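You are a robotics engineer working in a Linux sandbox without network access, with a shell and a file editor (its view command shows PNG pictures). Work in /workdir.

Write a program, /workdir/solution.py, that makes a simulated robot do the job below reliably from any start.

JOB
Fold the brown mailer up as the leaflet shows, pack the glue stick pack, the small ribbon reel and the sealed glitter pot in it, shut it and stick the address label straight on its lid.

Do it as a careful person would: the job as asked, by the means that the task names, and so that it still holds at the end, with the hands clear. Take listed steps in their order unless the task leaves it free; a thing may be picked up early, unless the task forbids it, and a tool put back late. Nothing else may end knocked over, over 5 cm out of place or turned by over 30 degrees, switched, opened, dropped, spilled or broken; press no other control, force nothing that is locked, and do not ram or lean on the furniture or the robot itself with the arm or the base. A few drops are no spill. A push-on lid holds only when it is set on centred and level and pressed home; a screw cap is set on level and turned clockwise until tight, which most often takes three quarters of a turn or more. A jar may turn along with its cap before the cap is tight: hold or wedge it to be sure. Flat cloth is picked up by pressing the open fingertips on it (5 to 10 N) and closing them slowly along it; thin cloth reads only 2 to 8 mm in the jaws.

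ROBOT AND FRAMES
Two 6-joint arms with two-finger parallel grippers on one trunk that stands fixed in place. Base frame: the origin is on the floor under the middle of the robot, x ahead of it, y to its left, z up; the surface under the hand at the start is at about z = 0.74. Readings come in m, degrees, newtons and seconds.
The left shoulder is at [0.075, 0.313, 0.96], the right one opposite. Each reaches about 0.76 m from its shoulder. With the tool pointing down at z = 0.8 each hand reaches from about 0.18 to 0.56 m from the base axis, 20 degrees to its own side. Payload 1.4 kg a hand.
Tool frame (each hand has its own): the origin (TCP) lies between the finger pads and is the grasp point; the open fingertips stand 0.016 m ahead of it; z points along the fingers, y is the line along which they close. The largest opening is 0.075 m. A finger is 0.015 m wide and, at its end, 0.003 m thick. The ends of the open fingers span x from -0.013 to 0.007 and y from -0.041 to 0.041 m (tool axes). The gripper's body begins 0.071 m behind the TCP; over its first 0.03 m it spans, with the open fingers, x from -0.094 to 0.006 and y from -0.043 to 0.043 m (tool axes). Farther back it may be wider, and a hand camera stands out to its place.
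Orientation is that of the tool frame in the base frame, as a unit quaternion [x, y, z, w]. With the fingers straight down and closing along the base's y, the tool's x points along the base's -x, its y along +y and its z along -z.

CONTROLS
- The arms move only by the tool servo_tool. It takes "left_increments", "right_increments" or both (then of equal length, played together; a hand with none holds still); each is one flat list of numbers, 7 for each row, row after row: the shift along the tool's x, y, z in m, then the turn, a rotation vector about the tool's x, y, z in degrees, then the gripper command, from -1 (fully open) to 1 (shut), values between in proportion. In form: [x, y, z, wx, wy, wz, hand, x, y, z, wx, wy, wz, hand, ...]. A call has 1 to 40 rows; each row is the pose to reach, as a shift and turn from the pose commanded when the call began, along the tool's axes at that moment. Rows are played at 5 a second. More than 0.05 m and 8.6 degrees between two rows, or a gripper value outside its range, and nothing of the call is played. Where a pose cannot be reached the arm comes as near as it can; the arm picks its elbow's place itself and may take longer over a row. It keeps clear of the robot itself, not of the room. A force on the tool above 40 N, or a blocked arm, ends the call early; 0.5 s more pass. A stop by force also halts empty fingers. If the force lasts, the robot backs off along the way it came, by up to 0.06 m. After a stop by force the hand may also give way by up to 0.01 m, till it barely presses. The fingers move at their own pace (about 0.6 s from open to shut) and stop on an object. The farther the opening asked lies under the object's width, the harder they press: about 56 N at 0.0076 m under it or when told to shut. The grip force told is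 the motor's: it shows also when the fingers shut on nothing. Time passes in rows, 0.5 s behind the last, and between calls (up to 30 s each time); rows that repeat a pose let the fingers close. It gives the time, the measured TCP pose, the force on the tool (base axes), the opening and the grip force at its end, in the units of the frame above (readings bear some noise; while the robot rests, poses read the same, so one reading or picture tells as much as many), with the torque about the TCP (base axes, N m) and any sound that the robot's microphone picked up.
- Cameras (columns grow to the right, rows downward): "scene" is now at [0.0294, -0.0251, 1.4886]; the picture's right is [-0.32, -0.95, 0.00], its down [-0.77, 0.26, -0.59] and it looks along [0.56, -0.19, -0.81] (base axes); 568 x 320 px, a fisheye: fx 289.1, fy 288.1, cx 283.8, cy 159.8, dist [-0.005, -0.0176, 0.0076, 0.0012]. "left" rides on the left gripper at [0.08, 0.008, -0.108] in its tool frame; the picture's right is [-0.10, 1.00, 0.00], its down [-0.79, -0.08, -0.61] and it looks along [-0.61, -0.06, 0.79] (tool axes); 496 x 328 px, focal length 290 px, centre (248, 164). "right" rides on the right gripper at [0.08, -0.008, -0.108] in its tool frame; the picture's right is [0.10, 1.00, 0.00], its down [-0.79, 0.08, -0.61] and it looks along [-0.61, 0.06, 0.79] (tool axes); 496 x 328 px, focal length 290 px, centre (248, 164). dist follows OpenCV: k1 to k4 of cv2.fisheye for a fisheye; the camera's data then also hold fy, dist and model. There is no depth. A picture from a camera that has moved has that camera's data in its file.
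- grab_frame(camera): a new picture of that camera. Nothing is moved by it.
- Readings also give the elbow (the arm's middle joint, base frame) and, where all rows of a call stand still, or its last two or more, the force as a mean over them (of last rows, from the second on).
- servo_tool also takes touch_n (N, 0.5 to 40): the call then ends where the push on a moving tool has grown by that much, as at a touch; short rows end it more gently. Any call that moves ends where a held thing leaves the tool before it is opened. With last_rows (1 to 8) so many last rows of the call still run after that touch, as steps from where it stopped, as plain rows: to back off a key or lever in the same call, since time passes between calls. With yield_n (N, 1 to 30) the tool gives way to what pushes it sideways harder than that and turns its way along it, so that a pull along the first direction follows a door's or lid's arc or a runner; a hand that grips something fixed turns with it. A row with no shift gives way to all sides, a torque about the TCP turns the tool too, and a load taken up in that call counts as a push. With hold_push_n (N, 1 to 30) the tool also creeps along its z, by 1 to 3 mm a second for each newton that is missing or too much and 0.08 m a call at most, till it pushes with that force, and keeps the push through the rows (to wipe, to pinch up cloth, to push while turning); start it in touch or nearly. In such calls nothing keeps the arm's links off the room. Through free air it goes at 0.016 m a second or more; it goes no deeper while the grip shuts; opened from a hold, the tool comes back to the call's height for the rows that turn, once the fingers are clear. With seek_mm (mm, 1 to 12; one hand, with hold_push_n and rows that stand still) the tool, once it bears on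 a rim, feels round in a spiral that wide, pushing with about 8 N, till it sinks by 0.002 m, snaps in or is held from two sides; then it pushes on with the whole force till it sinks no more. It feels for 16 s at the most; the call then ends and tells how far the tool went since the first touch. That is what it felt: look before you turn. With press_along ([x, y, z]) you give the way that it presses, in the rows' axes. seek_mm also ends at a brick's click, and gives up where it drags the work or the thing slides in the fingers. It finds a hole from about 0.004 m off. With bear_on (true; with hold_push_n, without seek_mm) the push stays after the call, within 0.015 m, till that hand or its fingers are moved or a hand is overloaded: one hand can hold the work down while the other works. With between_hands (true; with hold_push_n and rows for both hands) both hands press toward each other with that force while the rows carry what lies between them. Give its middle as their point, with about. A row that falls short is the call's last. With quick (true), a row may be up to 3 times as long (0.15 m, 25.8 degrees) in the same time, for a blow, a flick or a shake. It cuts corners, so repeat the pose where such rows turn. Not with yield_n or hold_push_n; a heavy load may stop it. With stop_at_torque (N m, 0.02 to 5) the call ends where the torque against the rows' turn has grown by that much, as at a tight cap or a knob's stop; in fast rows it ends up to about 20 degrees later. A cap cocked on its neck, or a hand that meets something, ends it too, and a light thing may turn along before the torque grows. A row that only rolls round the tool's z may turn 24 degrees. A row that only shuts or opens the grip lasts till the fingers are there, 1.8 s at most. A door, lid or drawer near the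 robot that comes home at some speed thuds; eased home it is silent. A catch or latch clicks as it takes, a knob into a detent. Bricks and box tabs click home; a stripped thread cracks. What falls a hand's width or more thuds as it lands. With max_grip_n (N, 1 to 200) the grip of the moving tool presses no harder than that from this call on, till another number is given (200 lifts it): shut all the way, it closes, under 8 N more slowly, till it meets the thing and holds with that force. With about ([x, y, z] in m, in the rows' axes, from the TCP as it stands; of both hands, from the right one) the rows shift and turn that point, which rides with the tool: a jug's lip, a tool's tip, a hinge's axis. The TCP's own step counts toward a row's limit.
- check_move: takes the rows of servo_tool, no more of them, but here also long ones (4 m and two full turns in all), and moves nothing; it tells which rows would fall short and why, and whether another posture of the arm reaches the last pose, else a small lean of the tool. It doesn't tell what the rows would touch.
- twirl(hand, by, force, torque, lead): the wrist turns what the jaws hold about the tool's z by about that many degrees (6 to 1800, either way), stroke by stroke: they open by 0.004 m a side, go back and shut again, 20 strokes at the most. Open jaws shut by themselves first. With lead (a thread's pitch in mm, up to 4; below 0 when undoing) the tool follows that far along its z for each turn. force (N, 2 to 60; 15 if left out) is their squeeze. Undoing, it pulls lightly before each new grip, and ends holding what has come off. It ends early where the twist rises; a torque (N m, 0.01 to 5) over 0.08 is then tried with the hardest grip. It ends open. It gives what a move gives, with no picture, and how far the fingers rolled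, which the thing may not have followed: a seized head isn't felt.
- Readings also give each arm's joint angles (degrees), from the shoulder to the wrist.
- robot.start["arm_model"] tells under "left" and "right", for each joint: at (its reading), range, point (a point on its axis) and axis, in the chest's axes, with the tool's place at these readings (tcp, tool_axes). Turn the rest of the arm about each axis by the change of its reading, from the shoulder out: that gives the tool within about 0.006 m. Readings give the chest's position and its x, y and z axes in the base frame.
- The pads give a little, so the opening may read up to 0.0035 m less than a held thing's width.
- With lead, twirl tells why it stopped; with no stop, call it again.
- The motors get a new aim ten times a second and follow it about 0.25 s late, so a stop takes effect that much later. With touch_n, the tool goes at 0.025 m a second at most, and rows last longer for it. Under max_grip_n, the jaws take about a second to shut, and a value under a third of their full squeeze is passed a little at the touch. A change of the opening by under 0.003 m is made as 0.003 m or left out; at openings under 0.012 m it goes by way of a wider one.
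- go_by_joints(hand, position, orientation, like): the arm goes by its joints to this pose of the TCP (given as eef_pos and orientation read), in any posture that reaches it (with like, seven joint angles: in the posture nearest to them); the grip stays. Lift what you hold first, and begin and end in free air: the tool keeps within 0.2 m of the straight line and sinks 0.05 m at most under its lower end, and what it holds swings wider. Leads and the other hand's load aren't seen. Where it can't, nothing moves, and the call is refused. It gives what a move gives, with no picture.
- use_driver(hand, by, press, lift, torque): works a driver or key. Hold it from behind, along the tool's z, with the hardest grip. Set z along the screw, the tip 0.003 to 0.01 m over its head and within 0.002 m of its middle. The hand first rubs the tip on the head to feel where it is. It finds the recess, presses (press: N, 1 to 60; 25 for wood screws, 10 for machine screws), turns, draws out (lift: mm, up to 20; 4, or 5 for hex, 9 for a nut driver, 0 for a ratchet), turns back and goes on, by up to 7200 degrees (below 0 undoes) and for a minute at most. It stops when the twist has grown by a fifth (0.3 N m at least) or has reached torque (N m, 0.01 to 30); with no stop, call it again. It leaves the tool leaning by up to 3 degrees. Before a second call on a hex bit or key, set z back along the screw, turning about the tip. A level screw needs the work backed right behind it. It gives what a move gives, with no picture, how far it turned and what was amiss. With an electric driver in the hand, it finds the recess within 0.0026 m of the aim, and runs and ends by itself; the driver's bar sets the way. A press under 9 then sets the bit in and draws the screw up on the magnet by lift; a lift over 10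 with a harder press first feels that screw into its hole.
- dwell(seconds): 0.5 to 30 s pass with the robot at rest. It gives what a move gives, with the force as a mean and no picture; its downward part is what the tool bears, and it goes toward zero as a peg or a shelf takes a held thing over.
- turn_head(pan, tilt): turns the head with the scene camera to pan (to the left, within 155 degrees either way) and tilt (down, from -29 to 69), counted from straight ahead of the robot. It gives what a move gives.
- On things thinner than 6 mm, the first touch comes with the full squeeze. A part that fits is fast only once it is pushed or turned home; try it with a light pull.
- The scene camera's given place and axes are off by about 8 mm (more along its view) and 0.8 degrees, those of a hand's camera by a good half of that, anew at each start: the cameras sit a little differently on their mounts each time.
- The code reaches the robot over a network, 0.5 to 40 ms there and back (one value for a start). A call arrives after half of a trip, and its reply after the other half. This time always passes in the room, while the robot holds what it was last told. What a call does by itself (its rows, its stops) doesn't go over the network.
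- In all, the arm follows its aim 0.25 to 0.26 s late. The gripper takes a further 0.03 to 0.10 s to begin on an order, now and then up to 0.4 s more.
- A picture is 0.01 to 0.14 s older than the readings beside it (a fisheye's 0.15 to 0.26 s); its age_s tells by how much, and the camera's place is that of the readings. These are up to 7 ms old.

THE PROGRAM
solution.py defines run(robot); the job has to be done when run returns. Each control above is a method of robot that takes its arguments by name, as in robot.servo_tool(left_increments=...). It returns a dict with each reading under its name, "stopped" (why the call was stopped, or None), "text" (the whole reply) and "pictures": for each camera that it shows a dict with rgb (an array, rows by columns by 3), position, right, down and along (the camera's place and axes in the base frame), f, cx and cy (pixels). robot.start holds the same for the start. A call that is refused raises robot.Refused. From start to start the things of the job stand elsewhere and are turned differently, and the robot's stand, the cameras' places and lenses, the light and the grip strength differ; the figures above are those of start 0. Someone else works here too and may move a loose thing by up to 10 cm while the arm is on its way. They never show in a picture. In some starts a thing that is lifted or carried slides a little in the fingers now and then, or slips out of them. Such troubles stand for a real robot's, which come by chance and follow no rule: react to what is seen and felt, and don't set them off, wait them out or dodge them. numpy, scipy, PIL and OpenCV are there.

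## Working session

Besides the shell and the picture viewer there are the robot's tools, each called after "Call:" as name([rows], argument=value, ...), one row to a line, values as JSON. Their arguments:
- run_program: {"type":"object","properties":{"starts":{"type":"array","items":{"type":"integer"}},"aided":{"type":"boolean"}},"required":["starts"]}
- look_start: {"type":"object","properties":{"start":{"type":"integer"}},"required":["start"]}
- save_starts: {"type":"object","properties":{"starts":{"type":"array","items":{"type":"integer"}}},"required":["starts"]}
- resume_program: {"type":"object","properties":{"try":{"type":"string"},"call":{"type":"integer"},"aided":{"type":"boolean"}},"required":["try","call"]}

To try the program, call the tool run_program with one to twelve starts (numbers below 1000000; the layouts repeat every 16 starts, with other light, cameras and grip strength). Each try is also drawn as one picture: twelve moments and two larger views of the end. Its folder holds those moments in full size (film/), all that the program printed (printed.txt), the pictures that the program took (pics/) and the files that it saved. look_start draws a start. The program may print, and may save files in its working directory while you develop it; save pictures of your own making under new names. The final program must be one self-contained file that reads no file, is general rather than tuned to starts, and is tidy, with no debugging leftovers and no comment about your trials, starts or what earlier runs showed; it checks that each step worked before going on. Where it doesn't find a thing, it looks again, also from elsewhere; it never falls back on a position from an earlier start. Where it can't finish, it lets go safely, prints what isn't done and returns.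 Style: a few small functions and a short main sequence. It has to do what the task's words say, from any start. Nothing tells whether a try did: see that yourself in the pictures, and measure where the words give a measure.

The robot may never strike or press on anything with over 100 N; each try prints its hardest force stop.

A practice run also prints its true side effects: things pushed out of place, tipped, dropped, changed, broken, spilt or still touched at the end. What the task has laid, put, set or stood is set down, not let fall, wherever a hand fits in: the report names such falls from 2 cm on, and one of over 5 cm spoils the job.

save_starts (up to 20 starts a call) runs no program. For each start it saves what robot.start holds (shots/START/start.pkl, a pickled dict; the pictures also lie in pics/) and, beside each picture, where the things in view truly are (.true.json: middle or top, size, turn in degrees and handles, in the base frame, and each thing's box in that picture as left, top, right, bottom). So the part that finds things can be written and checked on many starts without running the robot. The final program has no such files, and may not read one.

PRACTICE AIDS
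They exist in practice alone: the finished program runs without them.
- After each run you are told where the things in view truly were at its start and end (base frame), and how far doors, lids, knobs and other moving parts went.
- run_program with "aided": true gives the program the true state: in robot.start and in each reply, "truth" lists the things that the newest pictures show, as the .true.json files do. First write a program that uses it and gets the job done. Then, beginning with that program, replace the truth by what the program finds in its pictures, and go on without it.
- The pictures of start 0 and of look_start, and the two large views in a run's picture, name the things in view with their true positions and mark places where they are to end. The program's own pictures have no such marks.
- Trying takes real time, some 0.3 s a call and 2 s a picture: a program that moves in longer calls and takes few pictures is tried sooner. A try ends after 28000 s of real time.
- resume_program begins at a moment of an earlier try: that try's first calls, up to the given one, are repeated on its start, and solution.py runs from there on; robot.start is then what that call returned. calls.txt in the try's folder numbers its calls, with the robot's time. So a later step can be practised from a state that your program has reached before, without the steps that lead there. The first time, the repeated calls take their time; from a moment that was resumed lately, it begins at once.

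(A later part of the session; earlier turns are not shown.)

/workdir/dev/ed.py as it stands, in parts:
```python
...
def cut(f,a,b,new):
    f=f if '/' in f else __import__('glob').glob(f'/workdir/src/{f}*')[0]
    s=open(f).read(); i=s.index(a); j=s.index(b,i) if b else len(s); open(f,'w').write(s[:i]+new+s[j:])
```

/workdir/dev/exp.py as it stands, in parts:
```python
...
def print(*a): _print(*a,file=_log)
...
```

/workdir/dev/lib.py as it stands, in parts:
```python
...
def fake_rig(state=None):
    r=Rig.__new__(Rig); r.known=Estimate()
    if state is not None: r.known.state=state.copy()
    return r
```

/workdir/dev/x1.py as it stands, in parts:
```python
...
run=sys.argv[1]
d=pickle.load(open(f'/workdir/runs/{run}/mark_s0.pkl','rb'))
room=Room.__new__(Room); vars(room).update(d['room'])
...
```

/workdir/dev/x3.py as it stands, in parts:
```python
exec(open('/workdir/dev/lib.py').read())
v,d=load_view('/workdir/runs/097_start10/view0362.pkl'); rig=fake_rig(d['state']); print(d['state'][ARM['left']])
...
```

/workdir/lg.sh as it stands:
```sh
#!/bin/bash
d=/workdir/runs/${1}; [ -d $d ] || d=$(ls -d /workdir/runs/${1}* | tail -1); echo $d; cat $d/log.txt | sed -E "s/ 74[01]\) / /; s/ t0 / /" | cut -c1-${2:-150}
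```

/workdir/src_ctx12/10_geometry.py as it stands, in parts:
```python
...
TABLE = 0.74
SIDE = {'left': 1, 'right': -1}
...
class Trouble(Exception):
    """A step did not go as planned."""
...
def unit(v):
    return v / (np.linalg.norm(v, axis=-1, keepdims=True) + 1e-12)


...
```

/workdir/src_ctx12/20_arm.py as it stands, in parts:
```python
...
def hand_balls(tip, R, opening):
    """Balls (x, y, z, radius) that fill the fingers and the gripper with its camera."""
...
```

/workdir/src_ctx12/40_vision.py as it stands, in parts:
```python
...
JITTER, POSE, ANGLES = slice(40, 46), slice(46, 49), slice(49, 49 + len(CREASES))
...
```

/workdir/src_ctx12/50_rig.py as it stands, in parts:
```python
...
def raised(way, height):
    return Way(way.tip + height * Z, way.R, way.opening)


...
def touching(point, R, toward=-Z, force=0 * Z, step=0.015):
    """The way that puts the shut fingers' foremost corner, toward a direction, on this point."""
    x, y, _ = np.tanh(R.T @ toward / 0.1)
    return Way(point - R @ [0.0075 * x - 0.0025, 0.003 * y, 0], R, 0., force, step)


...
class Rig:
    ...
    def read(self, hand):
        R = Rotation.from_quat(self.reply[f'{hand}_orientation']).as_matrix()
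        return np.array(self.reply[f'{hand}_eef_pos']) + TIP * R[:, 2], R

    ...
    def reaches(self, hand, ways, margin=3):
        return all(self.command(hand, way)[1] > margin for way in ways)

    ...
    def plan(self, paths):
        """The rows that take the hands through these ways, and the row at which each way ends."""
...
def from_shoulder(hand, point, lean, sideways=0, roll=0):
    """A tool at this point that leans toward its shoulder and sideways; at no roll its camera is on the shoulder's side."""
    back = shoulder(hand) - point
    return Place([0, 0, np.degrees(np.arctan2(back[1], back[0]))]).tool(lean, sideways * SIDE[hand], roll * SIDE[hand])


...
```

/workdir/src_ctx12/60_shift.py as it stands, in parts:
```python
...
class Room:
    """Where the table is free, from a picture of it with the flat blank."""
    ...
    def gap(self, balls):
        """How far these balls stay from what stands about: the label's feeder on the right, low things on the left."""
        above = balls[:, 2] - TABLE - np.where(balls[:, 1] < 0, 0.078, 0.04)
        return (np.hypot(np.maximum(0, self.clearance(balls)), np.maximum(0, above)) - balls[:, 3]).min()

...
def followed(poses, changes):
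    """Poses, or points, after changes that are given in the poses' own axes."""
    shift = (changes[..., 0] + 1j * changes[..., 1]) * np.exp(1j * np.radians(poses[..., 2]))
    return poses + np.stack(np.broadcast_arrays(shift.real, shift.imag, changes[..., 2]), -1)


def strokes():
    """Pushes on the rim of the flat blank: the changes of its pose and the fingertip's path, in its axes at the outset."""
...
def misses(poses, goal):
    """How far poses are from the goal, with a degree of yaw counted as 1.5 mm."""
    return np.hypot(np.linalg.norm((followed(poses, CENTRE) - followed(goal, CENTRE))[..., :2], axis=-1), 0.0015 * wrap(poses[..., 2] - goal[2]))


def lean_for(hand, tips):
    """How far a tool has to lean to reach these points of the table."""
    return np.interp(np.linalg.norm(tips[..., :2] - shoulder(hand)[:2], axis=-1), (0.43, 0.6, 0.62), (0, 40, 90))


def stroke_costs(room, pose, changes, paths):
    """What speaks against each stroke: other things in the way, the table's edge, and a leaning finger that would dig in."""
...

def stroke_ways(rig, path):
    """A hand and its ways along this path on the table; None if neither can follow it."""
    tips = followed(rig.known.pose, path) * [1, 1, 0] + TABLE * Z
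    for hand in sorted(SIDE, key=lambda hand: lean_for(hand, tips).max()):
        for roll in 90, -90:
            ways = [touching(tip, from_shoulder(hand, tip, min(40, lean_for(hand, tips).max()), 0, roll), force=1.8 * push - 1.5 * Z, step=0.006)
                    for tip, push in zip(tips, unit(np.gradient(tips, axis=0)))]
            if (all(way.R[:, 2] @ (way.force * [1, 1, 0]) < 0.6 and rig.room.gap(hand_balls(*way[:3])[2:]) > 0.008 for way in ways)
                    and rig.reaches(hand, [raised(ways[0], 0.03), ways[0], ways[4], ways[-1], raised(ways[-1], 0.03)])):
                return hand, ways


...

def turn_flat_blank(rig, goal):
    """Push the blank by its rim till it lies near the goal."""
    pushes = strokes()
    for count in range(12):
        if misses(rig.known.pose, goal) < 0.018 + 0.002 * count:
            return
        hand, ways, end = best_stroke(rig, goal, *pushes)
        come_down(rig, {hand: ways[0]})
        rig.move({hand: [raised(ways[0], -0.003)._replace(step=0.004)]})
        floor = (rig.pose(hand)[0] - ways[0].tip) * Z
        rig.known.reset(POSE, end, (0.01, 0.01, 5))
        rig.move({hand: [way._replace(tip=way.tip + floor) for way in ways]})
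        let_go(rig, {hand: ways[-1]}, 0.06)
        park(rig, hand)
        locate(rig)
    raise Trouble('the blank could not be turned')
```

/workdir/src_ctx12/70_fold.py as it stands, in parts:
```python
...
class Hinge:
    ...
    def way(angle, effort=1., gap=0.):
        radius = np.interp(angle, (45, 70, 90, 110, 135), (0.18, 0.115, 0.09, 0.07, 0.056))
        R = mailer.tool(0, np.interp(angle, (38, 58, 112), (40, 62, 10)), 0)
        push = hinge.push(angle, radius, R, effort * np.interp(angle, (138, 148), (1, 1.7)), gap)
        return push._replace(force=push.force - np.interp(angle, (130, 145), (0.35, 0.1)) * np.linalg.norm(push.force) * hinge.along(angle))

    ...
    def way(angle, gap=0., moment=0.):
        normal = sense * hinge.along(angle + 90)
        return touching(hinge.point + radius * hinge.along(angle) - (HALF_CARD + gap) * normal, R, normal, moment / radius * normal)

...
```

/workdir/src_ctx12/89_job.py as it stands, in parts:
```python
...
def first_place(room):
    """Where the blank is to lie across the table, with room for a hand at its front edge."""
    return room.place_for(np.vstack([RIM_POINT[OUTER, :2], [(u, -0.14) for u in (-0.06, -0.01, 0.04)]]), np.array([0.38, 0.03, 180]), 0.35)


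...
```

```bash
cd /workdir && for s in 4 7 14; do ./lg.sh 097_start$s 130 | sed -n '/== s16/,/TROUBLE/p' | grep -v " look" | cut -d: -f2- | sed -E 's/\| \([-0-9 ]+\)? ?-?[0-9]+ /| /' ; done; ./lg.sh 097_start6 130 | sed -n '/== s16/,/== s17/p' | grep -v " look" | cut -d: -f2- | sed -E 's/\| \([-0-9 ]+\)? ?-?[0-9]+ /| /'
```

```text
 call 406, t=0 s, real 1876 s
   items pack(4 34 12) y-3 reel(-24 -7 15) y-29 t0 pot(34 -9 16) y-46 t0 label(349 -139 75) y26 t0
-- 16 shutting the lid
 l(-108 -22 101) e(2 2 1) F(-0 0 0) w0 | 
 l(-82 -18 69) e(1 -2 -1) F(-1 -0 2) w0 | 
 l(-87 -17 54) e(-4 -1 -4) F(0 -0 19) w0 | 
 r(-38 124 172) e(0 -1 2) F(1 -2 2) w30 | lid=-43
 r(-37 86 179) e(0 3 3) F(1 -1 1) w6 | flap=57 lid=-31
 r(-39 60 180) e(-1 2 5) F(2 -4 0) w21 | back=90 flap=62 lid=-25
 r(-39 31 170) e(-2 7 9) F(-1 2 2) w37 | flap=89 lid=-20
 r(-40 15 149) e(-3 15 14) F(-2 4 4) w43 | flap=121 lid=-14
 r(-35 0 115) e(1 7 -2) F(0 -0 -0) w39 | flap=71 lid=-28
 r(-31 -7 109) e(7 -3 -11) F(-1 2 -1) w32 | flap=67
 r(-32 -18 99) e(10 -8 -17) F(-3 3 -1) w32 | 
 r(-36 -19 92) e(11 -6 -17) F(-1 3 -0) w32 | 
 r(-38 -22 84) e(9 -3 -14) F(1 0 2) w32 | 
 r(-31 -29 68) e(7 -2 -8) F(1 -1 4) w32 | 
 r(-29 -33 67) e(9 -1 -11) F(-1 2 1) w32 | front=88
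 r(-23 -44 64) e(15 -9 -17) F(1 -1 1) w35 | 
 r(-20 -61 57) e(18 -16 -23) F(0 -1 -0) w50 | 
 l(-84 -16 91) e(0 1 3) F(1 -0 -1) w0 | front=89
 r(-13 -73 35) e(25 -25 -32) F(-0 1 0) w50 | 
 r(-1 -86 10) e(37 -36 -47) F(2 -2 1) w50 | lid=-29
429 wait 10 | 
 r(-38 -49 117) e(-0 0 -0) F(1 -2 -1) w50 | 
434 SURVEY lid 91>-27/-29 cpu0.9
   TROUBLE the lid did not stay bent
 call 380, t=0 s, real 1736 s
   items pack(-0 32 12) y176 reel(-21 -8 15) y57 t0 pot(37 -15 16) y-171 t0 label(366 -52 75) y11 t0
-- 16 shutting the lid
 l(-111 -21 97) e(-1 3 -3) F(-1 -1 1) w0 | 
 l(-83 -15 73) e(0 1 3) F(-1 -2 1) w0 | 
 l(-84 -18 48) e(0 -2 -10) F(1 -0 17) w0 | 
 r(-38 128 172) e(0 2 3) F(1 -2 -0) w30 | flap=56 lid=-48
 r(-39 82 173) e(-1 -2 -3) F(1 -3 -1) w6 | flap=59 lid=-30
 r(-37 61 179) e(0 -1 -1) F(-1 4 1) w21 | back=90 lid=-24
 r(-37 34 170) e(1 6 4) F(-1 4 2) w37 | flap=87 lid=-22
 r(-39 15 149) e(-1 12 9) F(1 2 4) w43 | flap=118 lid=-15
 r(-37 2 125) e(1 5 2) F(1 -1 0) w39 | flap=73 lid=-27
 r(-32 -9 105) e(6 -8 -13) F(0 -0 -1) w32 | flap=66
 r(-33 -19 100) e(8 -14 -18) F(-2 4 0) w32 | 
 r(-35 -21 92) e(10 -13 -18) F(-1 1 -1) w32 | 
 r(-38 -22 84) e(9 -10 -16) F(0 1 2) w32 | 
 r(-30 -34 67) e(8 -7 -9) F(1 -0 3) w32 | 
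 r(-28 -38 66) e(10 -7 -12) F(-0 1 3) w32 | front=88
 r(-21 -62 53) e(17 -27 -29) F(2 -1 -0) w35 | 
 r(-21 -69 56) e(17 -25 -25) F(2 -3 0) w50 | 
 l(-82 -18 88) e(2 -2 0) F(1 2 -0) w0 | 
 r(-15 -79 38) e(22 -32 -30) F(-1 3 0) w50 | 
 r(-4 -92 13) e(33 -43 -45) F(-1 1 0) w50 | lid=-29
403 wait 10 | Rtop=89
 r(-38 -54 117) e(-0 -5 -1) F(-1 -0 -0) w50 | 
408 SURVEY lid 91>-27/-29 cpu0.9
   TROUBLE the lid did not stay bent
 call 395, t=0 s, real 1831 s
   items pack(6 32 12) y176 reel(-20 -7 15) y64 t0 pot(38 -10 16) y-45 t0 label(332 -67 75) y6 t0
-- 16 shutting the lid
 l(-112 -23 99) e(-2 1 -1) F(-1 -1 1) w0 | 
 l(-83 -16 70) e(1 0 0) F(-2 -3 1) w0 | 
 l(-85 -16 51) e(-1 -0 -7) F(0 0 15) w0 | Linner=84
 r(-37 130 171) e(1 2 4) F(3 -3 -1) w30 | flap=58 lid=-47
 r(-38 86 176) e(-0 2 1) F(-2 3 -0) w6 | flap=62 lid=-32
 r(-38 61 181) e(-1 3 4) F(-1 4 1) w21 | back=90 flap=65 lid=-27
 r(-39 30 168) e(-1 6 7) F(-0 3 3) w38 | flap=90 lid=-18
 r(-40 15 150) e(-3 15 13) F(0 3 5) w43 | flap=119 lid=-13
 r(-30 -2 114) e(6 5 -5) F(3 -4 0) w39 | flap=67 lid=-26
 r(-33 -5 108) e(8 -3 -14) F(1 -0 1) w32 | 
 r(-33 -19 99) e(12 -10 -19) F(-2 4 -0) w32 | 
 r(-35 -19 92) e(13 -7 -19) F(-1 1 0) w32 | 
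 r(-39 -22 85) e(11 -3 -15) F(-1 1 0) w32 | 
 r(-29 -29 67) e(9 -2 -9) F(1 -0 5) w32 | 
 r(-28 -34 66) e(9 -1 -12) F(-1 3 -0) w32 | front=88
 r(-24 -36 66) e(13 -0 -16) F(1 0 2) w35 | 
 r(-16 -66 51) e(22 -21 -30) F(1 -2 0) w50 | 
 l(-82 -17 91) e(2 -1 3) F(1 -2 -1) w0 | front=89
 r(-9 -75 31) e(29 -27 -37) F(1 -2 1) w50 | 
 r(5 -86 8) e(43 -37 -49) F(0 0 4) w50 | lid=-27
418 wait 10 | 
 r(-38 -50 118) e(-0 -1 0) F(0 -0 -1) w50 | 
423 SURVEY lid 91>-25/-27 cpu0.9
   TROUBLE the lid did not stay bent
 call 370, t=0 s, real 1753 s
   items pack(6 33 12) y177 reel(-24 -10 15) y77 t0 pot(39 -10 16) y-104 t0 label(307 -130 75) y-8 t0
-- 16 shutting the lid
 l(-115 -21 100) e(-5 2 0) F(-1 -3 0) w0 | 
 l(-83 -18 71) e(1 -2 1) F(-1 -0 1) w0 | 
 l(-85 -16 50) e(-1 1 -8) F(1 2 17) w0 | Linner=84 Ltop=95
 r(-34 130 170) e(4 3 3) F(4 -5 -1) w30 | flap=64 lid=-44
 r(-39 86 173) e(-1 2 -2) F(-3 5 1) w8 | back=90 flap=67 lid=-29
 r(-39 57 179) e(-2 -1 -0) F(2 -4 -1) w21 | flap=68 lid=-14
 r(-38 23 164) e(-2 -4 -1) F(-3 3 2) w38 | flap=74 lid=8
 r(-40 -1 140) e(-4 -10 -4) F(-2 4 3) w44 | flap=89 lid=25
 r(-37 2 133) e(-3 -12 0) F(-1 -2 3) w39 | flap=103
 r(-38 -6 117) e(-3 -21 -5) F(-1 0 4) w32 | flap=122 lid=35
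 r(-40 -4 107) e(-5 -14 -6) F(-2 1 3) w30/2N | flap=137
 r(-40 -8 98) e(-7 -5 -3) F(0 -0 4) w30/2N | back=91 flap=142 Lwing=92 lid=41
 r(-39 -14 92) e(-8 3 6) F(-1 -0 2) w30/2N | Lwing=94 lid=46 Rwing=88
 r(-40 -24 79) e(-2 3 3) F(-2 2 2) w30/3N | flap=137 Lwing=96 lid=59
 r(-40 -32 75) e(-2 -0 -3) F(0 2 1) w32/4N | flap=126 Lwing=98 lid=67
 r(-36 -38 73) e(2 -3 -9) F(1 -0 3) w33 | flap=102 Lwing=100 lid=73
 r(-36 -47 70) e(2 -3 -11) F(-0 1 3) w50 | flap=100 Lwing=104 lid=78 Rwing=88
 l(-82 -14 90) e(2 2 2) F(1 -1 -1) w0 | Lwing=91
 r(-32 -55 54) e(6 -7 -14) F(0 0 10) w50 | flap=88 front=89 Lwing=90 lid=91
 r(-31 -55 52) e(7 -6 -5) F(3 -3 18) w50 | 
393 wait 10 | 
 r(-39 -50 113) e(-2 -1 -4) F(0 -0 -2) w50 | 
398 SURVEY lid 91>97/91 cpu0.9
 call 398, t=0 s, real 1873 s
```

```bash
cd /workdir && cat dev/ed.py && python3 - <<'E'
exec(open('/workdir/dev/ed.py').read())
# strokes
cut('60','def stroke_ways(rig, path):','def turn_flat_blank','''def stroke_ways(rig, pose, path):
    """A hand and its ways along this path round the blank; None if neither can follow it."""
    tips = followed(pose, path) * [1, 1, 0] + TABLE * Z
    for hand in sorted(SIDE, key=lambda hand: lean_for(hand, tips).max()):
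        for roll in 90, -90:
            ways = [touching(tip, from_shoulder(hand, tip, min(40, lean_for(hand, tips).max()), 0, roll), force=1.8 * push - 1.5 * Z, step=0.006)
                    for tip, push in zip(tips, unit(np.gradient(tips, axis=0)))]
            if (all(way.R[:, 2] @ (way.force * [1, 1, 0]) < 0.6 and rig.room.gap(hand_balls(*way[:3])[2:]) > 0.008 for way in ways)
                    and rig.reaches(hand, [raised(ways[0], 0.03), ways[0], ways[4], ways[-1], raised(ways[-1], 0.03)])):
                return hand, ways


def best_stroke(rig, goal, changes, paths):
    """Search for a few strokes that bring the blank near the goal. Tells the first one's hand and ways, and the pose after it."""
    pose, spent, first, queue, visited, plans = rig.known.pose, 0., None, [], [], []
    while len(plans) < 60 and not (plans and misses(pose, goal) < 0.012):
        visited.append(pose)
        ends, costs = followed(pose, changes[:, -1]), spent + 0.005 + stroke_costs(rig.room, pose, changes, paths)
        queue += [(rank, k, costs[k], ends[k], pose, first) for k, rank in enumerate(costs + misses(ends, goal)) if rank < 1]
        queue.sort(key=lambda entry: -entry[0])
        stroke = None
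        while queue and not stroke:
            rank, k, spent, pose, start, first = queue.pop()
            stroke = misses(np.array(visited), pose).min() > 0.014 and stroke_ways(rig, start, paths[k])
        if not stroke:
            break
        first = first or (*stroke, pose)
        plans.append((rank + misses(pose, goal), first))
    if not plans:
        raise Trouble('the blank is out of reach')
    return min(plans, key=lambda plan: plan[0])[1]


''')
E
cat > dev/x4.py <<'E'
exec(open('/workdir/dev/lib.py').read())
if len(sys.argv)>2 and sys.argv[2]=='old':
    s=open('/workdir/src_ctx12/60_shift.py').read(); exec(s[s.index('def stroke_ways'):s.index('def turn_flat_blank')])
ch,pa=strokes(); print(len(ch)); rng=np.random.default_rng(1)
for run in sorted(glob.glob('/workdir/runs/'+sys.argv[1]+'/mark_s0.pkl')):
    d=pickle.load(open(run,'rb')); room=Room.__new__(Room); vars(room).update(d['room']); rig=fake_rig(d['state']); rig.room=room; goal=first_place(room)
    o=run.split('/')[-2]+' '+str(np.round(goal[:2]*1000))+': '; t0=time.time(); n=0
    for rep in range(2):
        rig.known.state=d['state'].copy()
        for count in range(12):
            m=misses(rig.known.pose,goal)
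            if m<0.018+0.002*count: o+=f'{count}({1000*m:.0f}) '; break
            try: h,ways,end=best_stroke(rig,goal,ch,pa); n+=1
            except Trouble: o+=f'stuck({1000*m:.0f}) '; break
            c=end-rig.known.pose; L=misses(end,rig.known.pose)
            rig.known.state[POSE]=end+c*rng.normal(0,0.1+0.002/L)+rng.normal(0,1,3)*[.002,.002,1.2]*(1+L/0.05)
        else: o+=f'FAIL({1000*m:.0f}) '
    print(o,f'{(time.time()-t0)/max(1,n):.1f}s',flush=True)
E
timeout 550 python3 dev/x4.py '09[67]*'
```

```text
def sub(f,a,b,n=1):
    f=f if '/' in f else __import__('glob').glob(f'/workdir/src/{f}*')[0]
    s=open(f).read(); assert a in s,(f,a[:70]); open(f,'w').write(s.replace(a,b,n))
def cut(f,a,b,new):
    f=f if '/' in f else __import__('glob').glob(f'/workdir/src/{f}*')[0]
    s=open(f).read(); i=s.index(a); j=s.index(b,i) if b else len(s); open(f,'w').write(s[:i]+new+s[j:])
840
096_start0 [380.  30.]: 4(8) 3(20)  0.1s
096_start1 [402. -75.]: 2(21) 2(16)  0.0s
096_start10 [380.  15.]: 3(17) 3(17)  0.1s
096_start11 [375.  60.]: 8(16) 6(6)  0.2s
096_start12 [375. -15.]: 2(19) 2(6)  0.0s
096_start2 [380. -55.]: 2(6) 2(4)  0.0s
096_start4 [380.  30.]: 8(12) 5(27)  0.1s
096_start5 [350. -35.]: 4(25) 3(14)  0.9s
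096_start6 [380.  40.]: 2(16) 2(6)  0.0s
096_start7 [380.  30.]: 4(16) 3(15)  0.1s
096_start8 [379.  30.]: 2(9) 3(14)  0.0s
096_start9 [379.  30.]: 3(13) 3(12)  0.1s
097_start0 [380.  30.]: 3(22) 3(23)  0.1s
097_start1 [402. -75.]: 3(15) 3(22)  0.0s
097_start10 [380.  15.]: 3(8) 5(23)  0.1s
097_start13 [380.  30.]: 4(11) 5(12)  0.1s
097_start14 [380.  35.]: 4(8) 4(13)  0.1s
097_start15 [380. -15.]: 2(14) 1(14)  0.0s
097_start2 [380. -55.]: 2(19) 2(2)  0.0s
097_start3 [380.  20.]: 5(12) 5(24)  0.1s
097_start4 [380.  30.]: 7(14) 5(22)  0.1s
097_start5 [350. -35.]: 2(21) 8(18)  0.1s
097_start6 [380.  40.]: 2(12) 2(7)  0.0s
097_start7 [380.  30.]: 4(25) 5(12)  0.1s
```

```bash
cd /workdir && wc -l src/*.py && cat src/10_geometry.py src/20_arm.py src/30_mailer.py
```

```text
   88 src/10_geometry.py
   85 src/20_arm.py
   97 src/30_mailer.py
  243 src/40_vision.py
  110 src/45_things.py
  321 src/50_rig.py
  140 src/60_shift.py
  225 src/70_fold.py
  109 src/75_sides.py
  119 src/80_lid.py
   87 src/85_pack.py
  104 src/88_label.py
  169 src/89_job.py
   14 src/90_main.py
 1911 total
"""Fold the mailer, pack the three items, shut it and stick the address label on its lid.

Lengths are in metres and angles in degrees. The mailer's own axes are u (to its right), v (from the
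front wall to the lid) and w (up). Its pose, its crease angles and the errors of both arms and of all
cameras are estimated together by fitting a model of the blank to the edges seen in the pictures.
"""
import re
from collections import namedtuple

import cv2
import numpy as np
from scipy.ndimage import map_coordinates
from scipy.optimize import least_squares
from scipy.spatial.transform import Rotation

TABLE = 0.74
SIDE = {'left': 1, 'right': -1}
OTHER = {'left': 'right', 'right': 'left'}
X, Y, Z = np.eye(3)
DOWN = np.diag([-1., 1, -1])
DIRECTIONS = [v / np.linalg.norm(v) for v in np.argwhere(np.ones((3, 3, 3))) - 1 if v.any()]


class Trouble(Exception):
    """A step did not go as planned."""


# ---------------------------------------------------------------- geometry

def sind(a):
    return np.sin(np.radians(a))


def cosd(a):
    return np.cos(np.radians(a))


def wrap(a):
    return (a + 180) % 360 - 180


def unit(v):
    return v / (np.linalg.norm(v, axis=-1, keepdims=True) + 1e-12)


def spin(vector):
    return cv2.Rodrigues(np.radians(np.asarray(vector, float)))[0]


def spin_between(A, B):
    return Rotation.from_matrix(A.T @ B).as_rotvec(degrees=True)


def frame(z, x):
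    z = unit(z)
    x = unit(x - z * (z @ x))
    return np.column_stack([x, np.cross(z, x), z])


def shifts(axes):
    """Twists (velocity of the origin, rate of turn) of unit shifts along these axes."""
    return np.hstack([axes, 0 * axes])


def turns(axes, points):
    """Twists of turns by one degree about these axes through these points."""
    return np.radians(np.hstack([np.cross(points, axes), axes]))


def camera_of(picture):
    return np.array(picture['position']), np.column_stack([picture['right'], picture['down'], picture['along']])


def project(picture, camera, points):
    """Pixels of points in the base frame."""
    d = (points - camera[0]) @ camera[1]
    centre = [picture['cx'], picture['cy']]
    if picture.get('model') != 'fisheye':
        return d[..., :2] / np.maximum(d[..., 2:], 1e-3) * picture['f'] + centre
    r = np.hypot(d[..., :1], d[..., 1:2]) + 1e-9
    a = np.arctan2(r, d[..., 2:])
    a = a * (1 + sum(k * a ** (2 * i + 2) for i, k in enumerate(picture['dist'])))
    return d[..., :2] * a / r * [picture['f'], picture['fy']] + centre


def sample(image, pixels):
    return map_coordinates(image, [pixels[..., 1], pixels[..., 0]], order=1, cval=np.nan)


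# ---------------------------------------------------------------- the arms

LIMITS = np.array([[-148, 173], [-88, 118], [2, 175], [-88, 88], [2, 178], [-118, 118]], float)
STIFFNESS = np.array([80, 80, 80, 11, 11, 11.])  # N m per radian
STAND = np.array([0.15, 0.85])                   # how far forward and up the robot's stand reaches
MOST_GIVE = 0.109                                # an arm that stays farther from its command counts as blocked
TIP = 0.016                                      # the fingertips stand this far ahead of the TCP


def shoulder(hand):
    return np.array([0.06, 0.3 * SIDE[hand], 0.96])


def joints(hand, tip, R):
    """Joint angles for a pose of the fingertips, and how many degrees they stay within their limits."""
    s = SIDE[hand]
    wrist = tip - R @ [0.044, 0, 0.1663 + TIP] - shoulder(hand)
    swing = np.degrees(np.arctan2(wrist[1], wrist[0]))
    pitch, yaw, roll = Rotation.from_matrix(spin(-swing * Z) @ R @ DOWN).as_euler('YXZ', degrees=True)
    r, h = np.hypot(*wrist[:2]) - 0.02 + 0.074 * sind(pitch), wrist[2] + 0.074 * cosd(pitch)
    a, b, d = 0.264, 0.2522, np.hypot(r, h)
    bend, rise = np.degrees(np.arccos(np.clip([(d * d - a * a - b * b) / (2 * a * b), (d * d + a * a - b * b) / (2 * a * d)], -1, 1)))
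    upper, elbow = np.degrees(np.arctan2(r, h)) - rise, bend + 13.76
    q = np.array([-s * swing, upper, elbow, 180 + pitch - upper - elbow, 90 + s * yaw, s * roll])
    return q, min(*(q - LIMITS[:, 0]), *(LIMITS[:, 1] - q), 1000 * (a + b - d) - 2)


def forward(hand, q):
    """The pose of the fingertips for joint angles, and each joint's axis and a point on it."""
    s = SIDE[hand]
    links = [(shoulder(hand), -s * Z, 0), ([0.02, 0, 0], Y, 0), ([0, 0, 0.264], Y, 90),
             ([0.245, 0, 0.06], Y, 90), ([0, 0, -0.074], s * X, 90), ([0, 0, 0], s * Z, 0)]
    p, R, axes, points = np.zeros(3), np.eye(3), [], []
    for (offset, axis, zero), angle in zip(links, q):
        p = p + R @ offset
        axes.append(R @ axis)
        points.append(p)
        R = R @ spin(axis * (angle - zero))
    return p + R @ [-0.044, 0, -0.1663 - TIP], R @ DOWN, np.array(axes), np.array(points)


def as_it_is(hand, errors, tip, R):
    """The true pose for a pose that is read, and the twists of the errors: shift, tilt, joint offsets."""
    tilt, base = spin([*errors[3:5], 0]), shoulder(hand)
    tip, R, axes, points = forward(hand, joints(hand, tip, R)[0] + errors[5:11])
    moved = (np.vstack([tip, base, base, points]) - base) @ tilt.T + base + errors[:3]
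    return moved[0], tilt @ R, np.vstack([shifts(np.eye(3)), turns(np.vstack([X, Y, axes @ tilt.T]), moved[1:])])


def command_for(hand, errors, tip, R, force):
    """The joint angles to command for the soft arm to be at a true pose and exert a force there, and their margin."""
    tilt, base = spin([*errors[3:5], 0]), shoulder(hand)
    tip = tilt.T @ (tip - errors[:3] - base) + base
    q, margin = joints(hand, tip, tilt.T @ R)
    axes, points = forward(hand, q)[2:]
    levers = np.cross(axes, tip - points)
    give = levers @ force / STIFFNESS
    q = q - errors[5:11] + np.degrees(give) * MOST_GIVE / max(MOST_GIVE, np.linalg.norm(give @ levers))
    return q, min(margin + 5, *(q - LIMITS[:, 0]), *(LIMITS[:, 1] - q), q[2] - 16)


def hand_balls(tip, R, opening):
    """Balls (x, y, z, radius) that fill the fingers and the gripper with its camera."""
    finger = [(-2, 2, -4, 6), (-6, 3, -14, 9), (-5, 6, -28, 11), (-20, 5, -28, 11), (-9, 10, -48, 16), (-34, 10, -48, 16),
              (-12, 14, -70, 19), (-38, 14, -70, 19), (-62, 14, -70, 19)]
    body = [(x, y, -102, 22) for x in (-12, -44, -76) for y in (-25, 25)] + [(-87, y, -102, 16) for y in (-37, 37)]
    body += [(-44, 0, -140, 36), (40, 0, -150, 20), (88, 0, -141, 26)]
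    balls = np.array([(x, s * (y + 500 * opening), z, r) for s in (-1, 1) for x, y, z, r in finger] + body) / 1000
    return np.c_[tip + balls[:, :3] @ R.T, balls[:, 3]]


def arm_balls(hand, tip, R, opening):
    axes, points = forward(hand, joints(hand, tip, R)[0])[2:]
    motor = [(*(points[4] + SIDE[hand] * out * axes[4]), 0.036) for out in (0.045, 0.072)]
    links = np.vstack([np.linspace(a, b, 6) for a, b in zip(points[1:4], points[2:5])])
    return np.vstack([hand_balls(tip, R, opening), motor, np.c_[links, np.full(len(links), 0.05)]])


def gap_to_body(hand, tip, R, opening):
    """How far the arm stays from the stand, and the hand from its shoulder."""
    arm, gripper = arm_balls(hand, tip, R, opening), hand_balls(tip, R, opening)
    return min((np.hypot(*np.maximum(arm[:, [0, 2]] - STAND, 0).T) - arm[:, 3]).min(),
               (np.linalg.norm(gripper[:, :2] - shoulder(hand)[:2], axis=1) - gripper[:, 3]).min() - 0.065)


# ---------------------------------------------------------------- the mailer

Panel = namedtuple('Panel', 'parent crease way outline')
HALF_CARD = 0.0015


def mailer_panels():
    """Each panel's parent, a point of its crease, the way it points and its outline, all as it lies flat."""
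    middle = {
        'base': (None, 0, 0, [(88.5, -51.5), (88.5, 51.5)]),
        'front': ('base', -51.5, -1, [(0, -94), (8.5, -98.5), (11, -104.5), (85, -104.5), (85, -51.5)]),
        'back': ('base', 51.5, 1, [(85, 51.5), (85, 104.5)]),
        'lid': ('back', 104.5, 1, [(77, 104.5), (77, 204)]),
        'flap': ('lid', 204, 1, [(73, 204), (73, 233), (70, 241), (64, 248), (54, 252)])}
    ear = [(85, 53), (131, 53), (131, 86.5), (106, 101), (85, 101.5)]
    sides = {
        'front ear': ('front', 85, [(u, -v) for u, v in ear[::-1]]),
        'back ear': ('back', 85, ear),
        'outer': ('base', 88.5, [(88.5, -52), (141.5, -52), (141.5, 52), (88.5, 52)]),
        'top': ('outer', 141.5, [(141.5, -48.3), (148, -48.3), (148, 48.3), (141.5, 48.3)]),
        'inner': ('top', 148, [(148, -48.3), (197, -45.7), (197, 45.7), (148, 48.3)]),
        'wing': ('lid', 77, [(77, 106.5), (88, 109), (100, 118), (112, 133), (121.5, 150), (121.5, 181), (77, 201)])}
    panels = {name: (parent, (0, v), (0, way), half + [(-a, b) for a, b in half[::-1] if a])
              for name, (parent, v, way, half) in middle.items()}
    for hand, s in SIDE.items():
        for name, (parent, u, outline) in sides.items():
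            panels[f'{hand} {name}'] = (f'{hand} {parent}' if parent in sides else parent, (-s * u, 0), (-s, 0),
                                        [(-s * a, b) for a, b in outline[::-s]])
    return {name: Panel(parent, np.r_[crease, 1.5] / 1000, np.r_[way, 0.], np.array([(u, v, 1.5) for u, v in outline]) / 1000)
            for name, (parent, crease, way, outline) in panels.items()}


PANELS = mailer_panels()
NAMES = list(PANELS)
CREASES = NAMES[1:]


def carries(crease, name):
    return name is not None and (name == crease or carries(crease, PANELS[name].parent))


def panel_map():
    """Which panel covers each square millimetre of the flat blank; -1 for none."""
    cells = np.full((600, 600), -1, np.int16)
    for k, panel in enumerate(PANELS.values()):
        cv2.fillPoly(cells, [np.int32(np.round(panel.outline[:, :2] * 1000 + 300))], k)
    return cells


def panel_at(flat):
    cell = np.int32(np.clip(np.round(flat[..., :2] * 1000 + 300), 0, 599))
    return PANEL_MAP[cell[..., 1], cell[..., 0]]


def rim_points(spacing=0.007):
    """Points along all panel outlines: the panel, the place, the outward direction and whether the card is cut there."""
    found = []
    for k, panel in enumerate(PANELS.values()):
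        for a, b in zip(panel.outline, np.roll(panel.outline, -1, 0)):
            count = int(np.linalg.norm(b - a) / spacing) + 1
            for t in (np.arange(count) + 0.5) / count:
                point, out = a + t * (b - a), np.cross(unit(b - a), Z)
                beyond = panel_at(point + 0.002 * out)
                found.append((k, point, out, beyond < 0 or NAMES[beyond] != panel.parent and PANELS[NAMES[beyond]].parent != NAMES[k]))
    return [np.array(column) for column in zip(*found)]


PANEL_MAP = panel_map()
RIM_PANEL, RIM_POINT, RIM_OUT, RIM_CUT = rim_points()
RIM_CARRIED = np.array([[carries(crease, name) for crease in CREASES] for name in NAMES])[RIM_PANEL]


def fold(pose, angles):
    """Each panel's turn and shift from flat to base coordinates, and the twists of x, y, yaw and all creases."""
    placed = {'base': (spin(pose[2] * Z), np.array([*pose[:2], TABLE]))}
    axes, points = [Z], [placed['base'][1]]
    for name, angle in zip(CREASES, angles):
        panel = PANELS[name]
        R, t = placed[panel.parent]
        axis = np.array([panel.way[1], -panel.way[0], 0])
        bent = R @ spin(axis * angle)
        axes.append(R @ axis)
        points.append(t + R @ panel.crease)
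        placed[name] = bent, points[-1] - bent @ panel.crease
    R, t = map(np.array, zip(*placed.values()))
    return R, t, np.vstack([shifts(np.array([X, Y])), turns(np.array(axes), np.array(points))])


def first_hit(R, t, eye, points):
    """The panel that the ray from the eye through each point meets first; -1 for none."""
    start = np.einsum('kji,kj->ki', R, eye - t)[:, None]
    rays = (points - eye) @ R
    reach = (HALF_CARD * (1 + np.sign(start[..., 2] - HALF_CARD)) - start[..., 2]) / (rays[..., 2] + 1e-12)
    met = (panel_at(start + reach[..., None] * rays) == np.arange(len(R))[:, None]) & (reach > 0)
    return np.where(met.any(0), np.where(met, reach, np.inf).argmin(0), -1)
```

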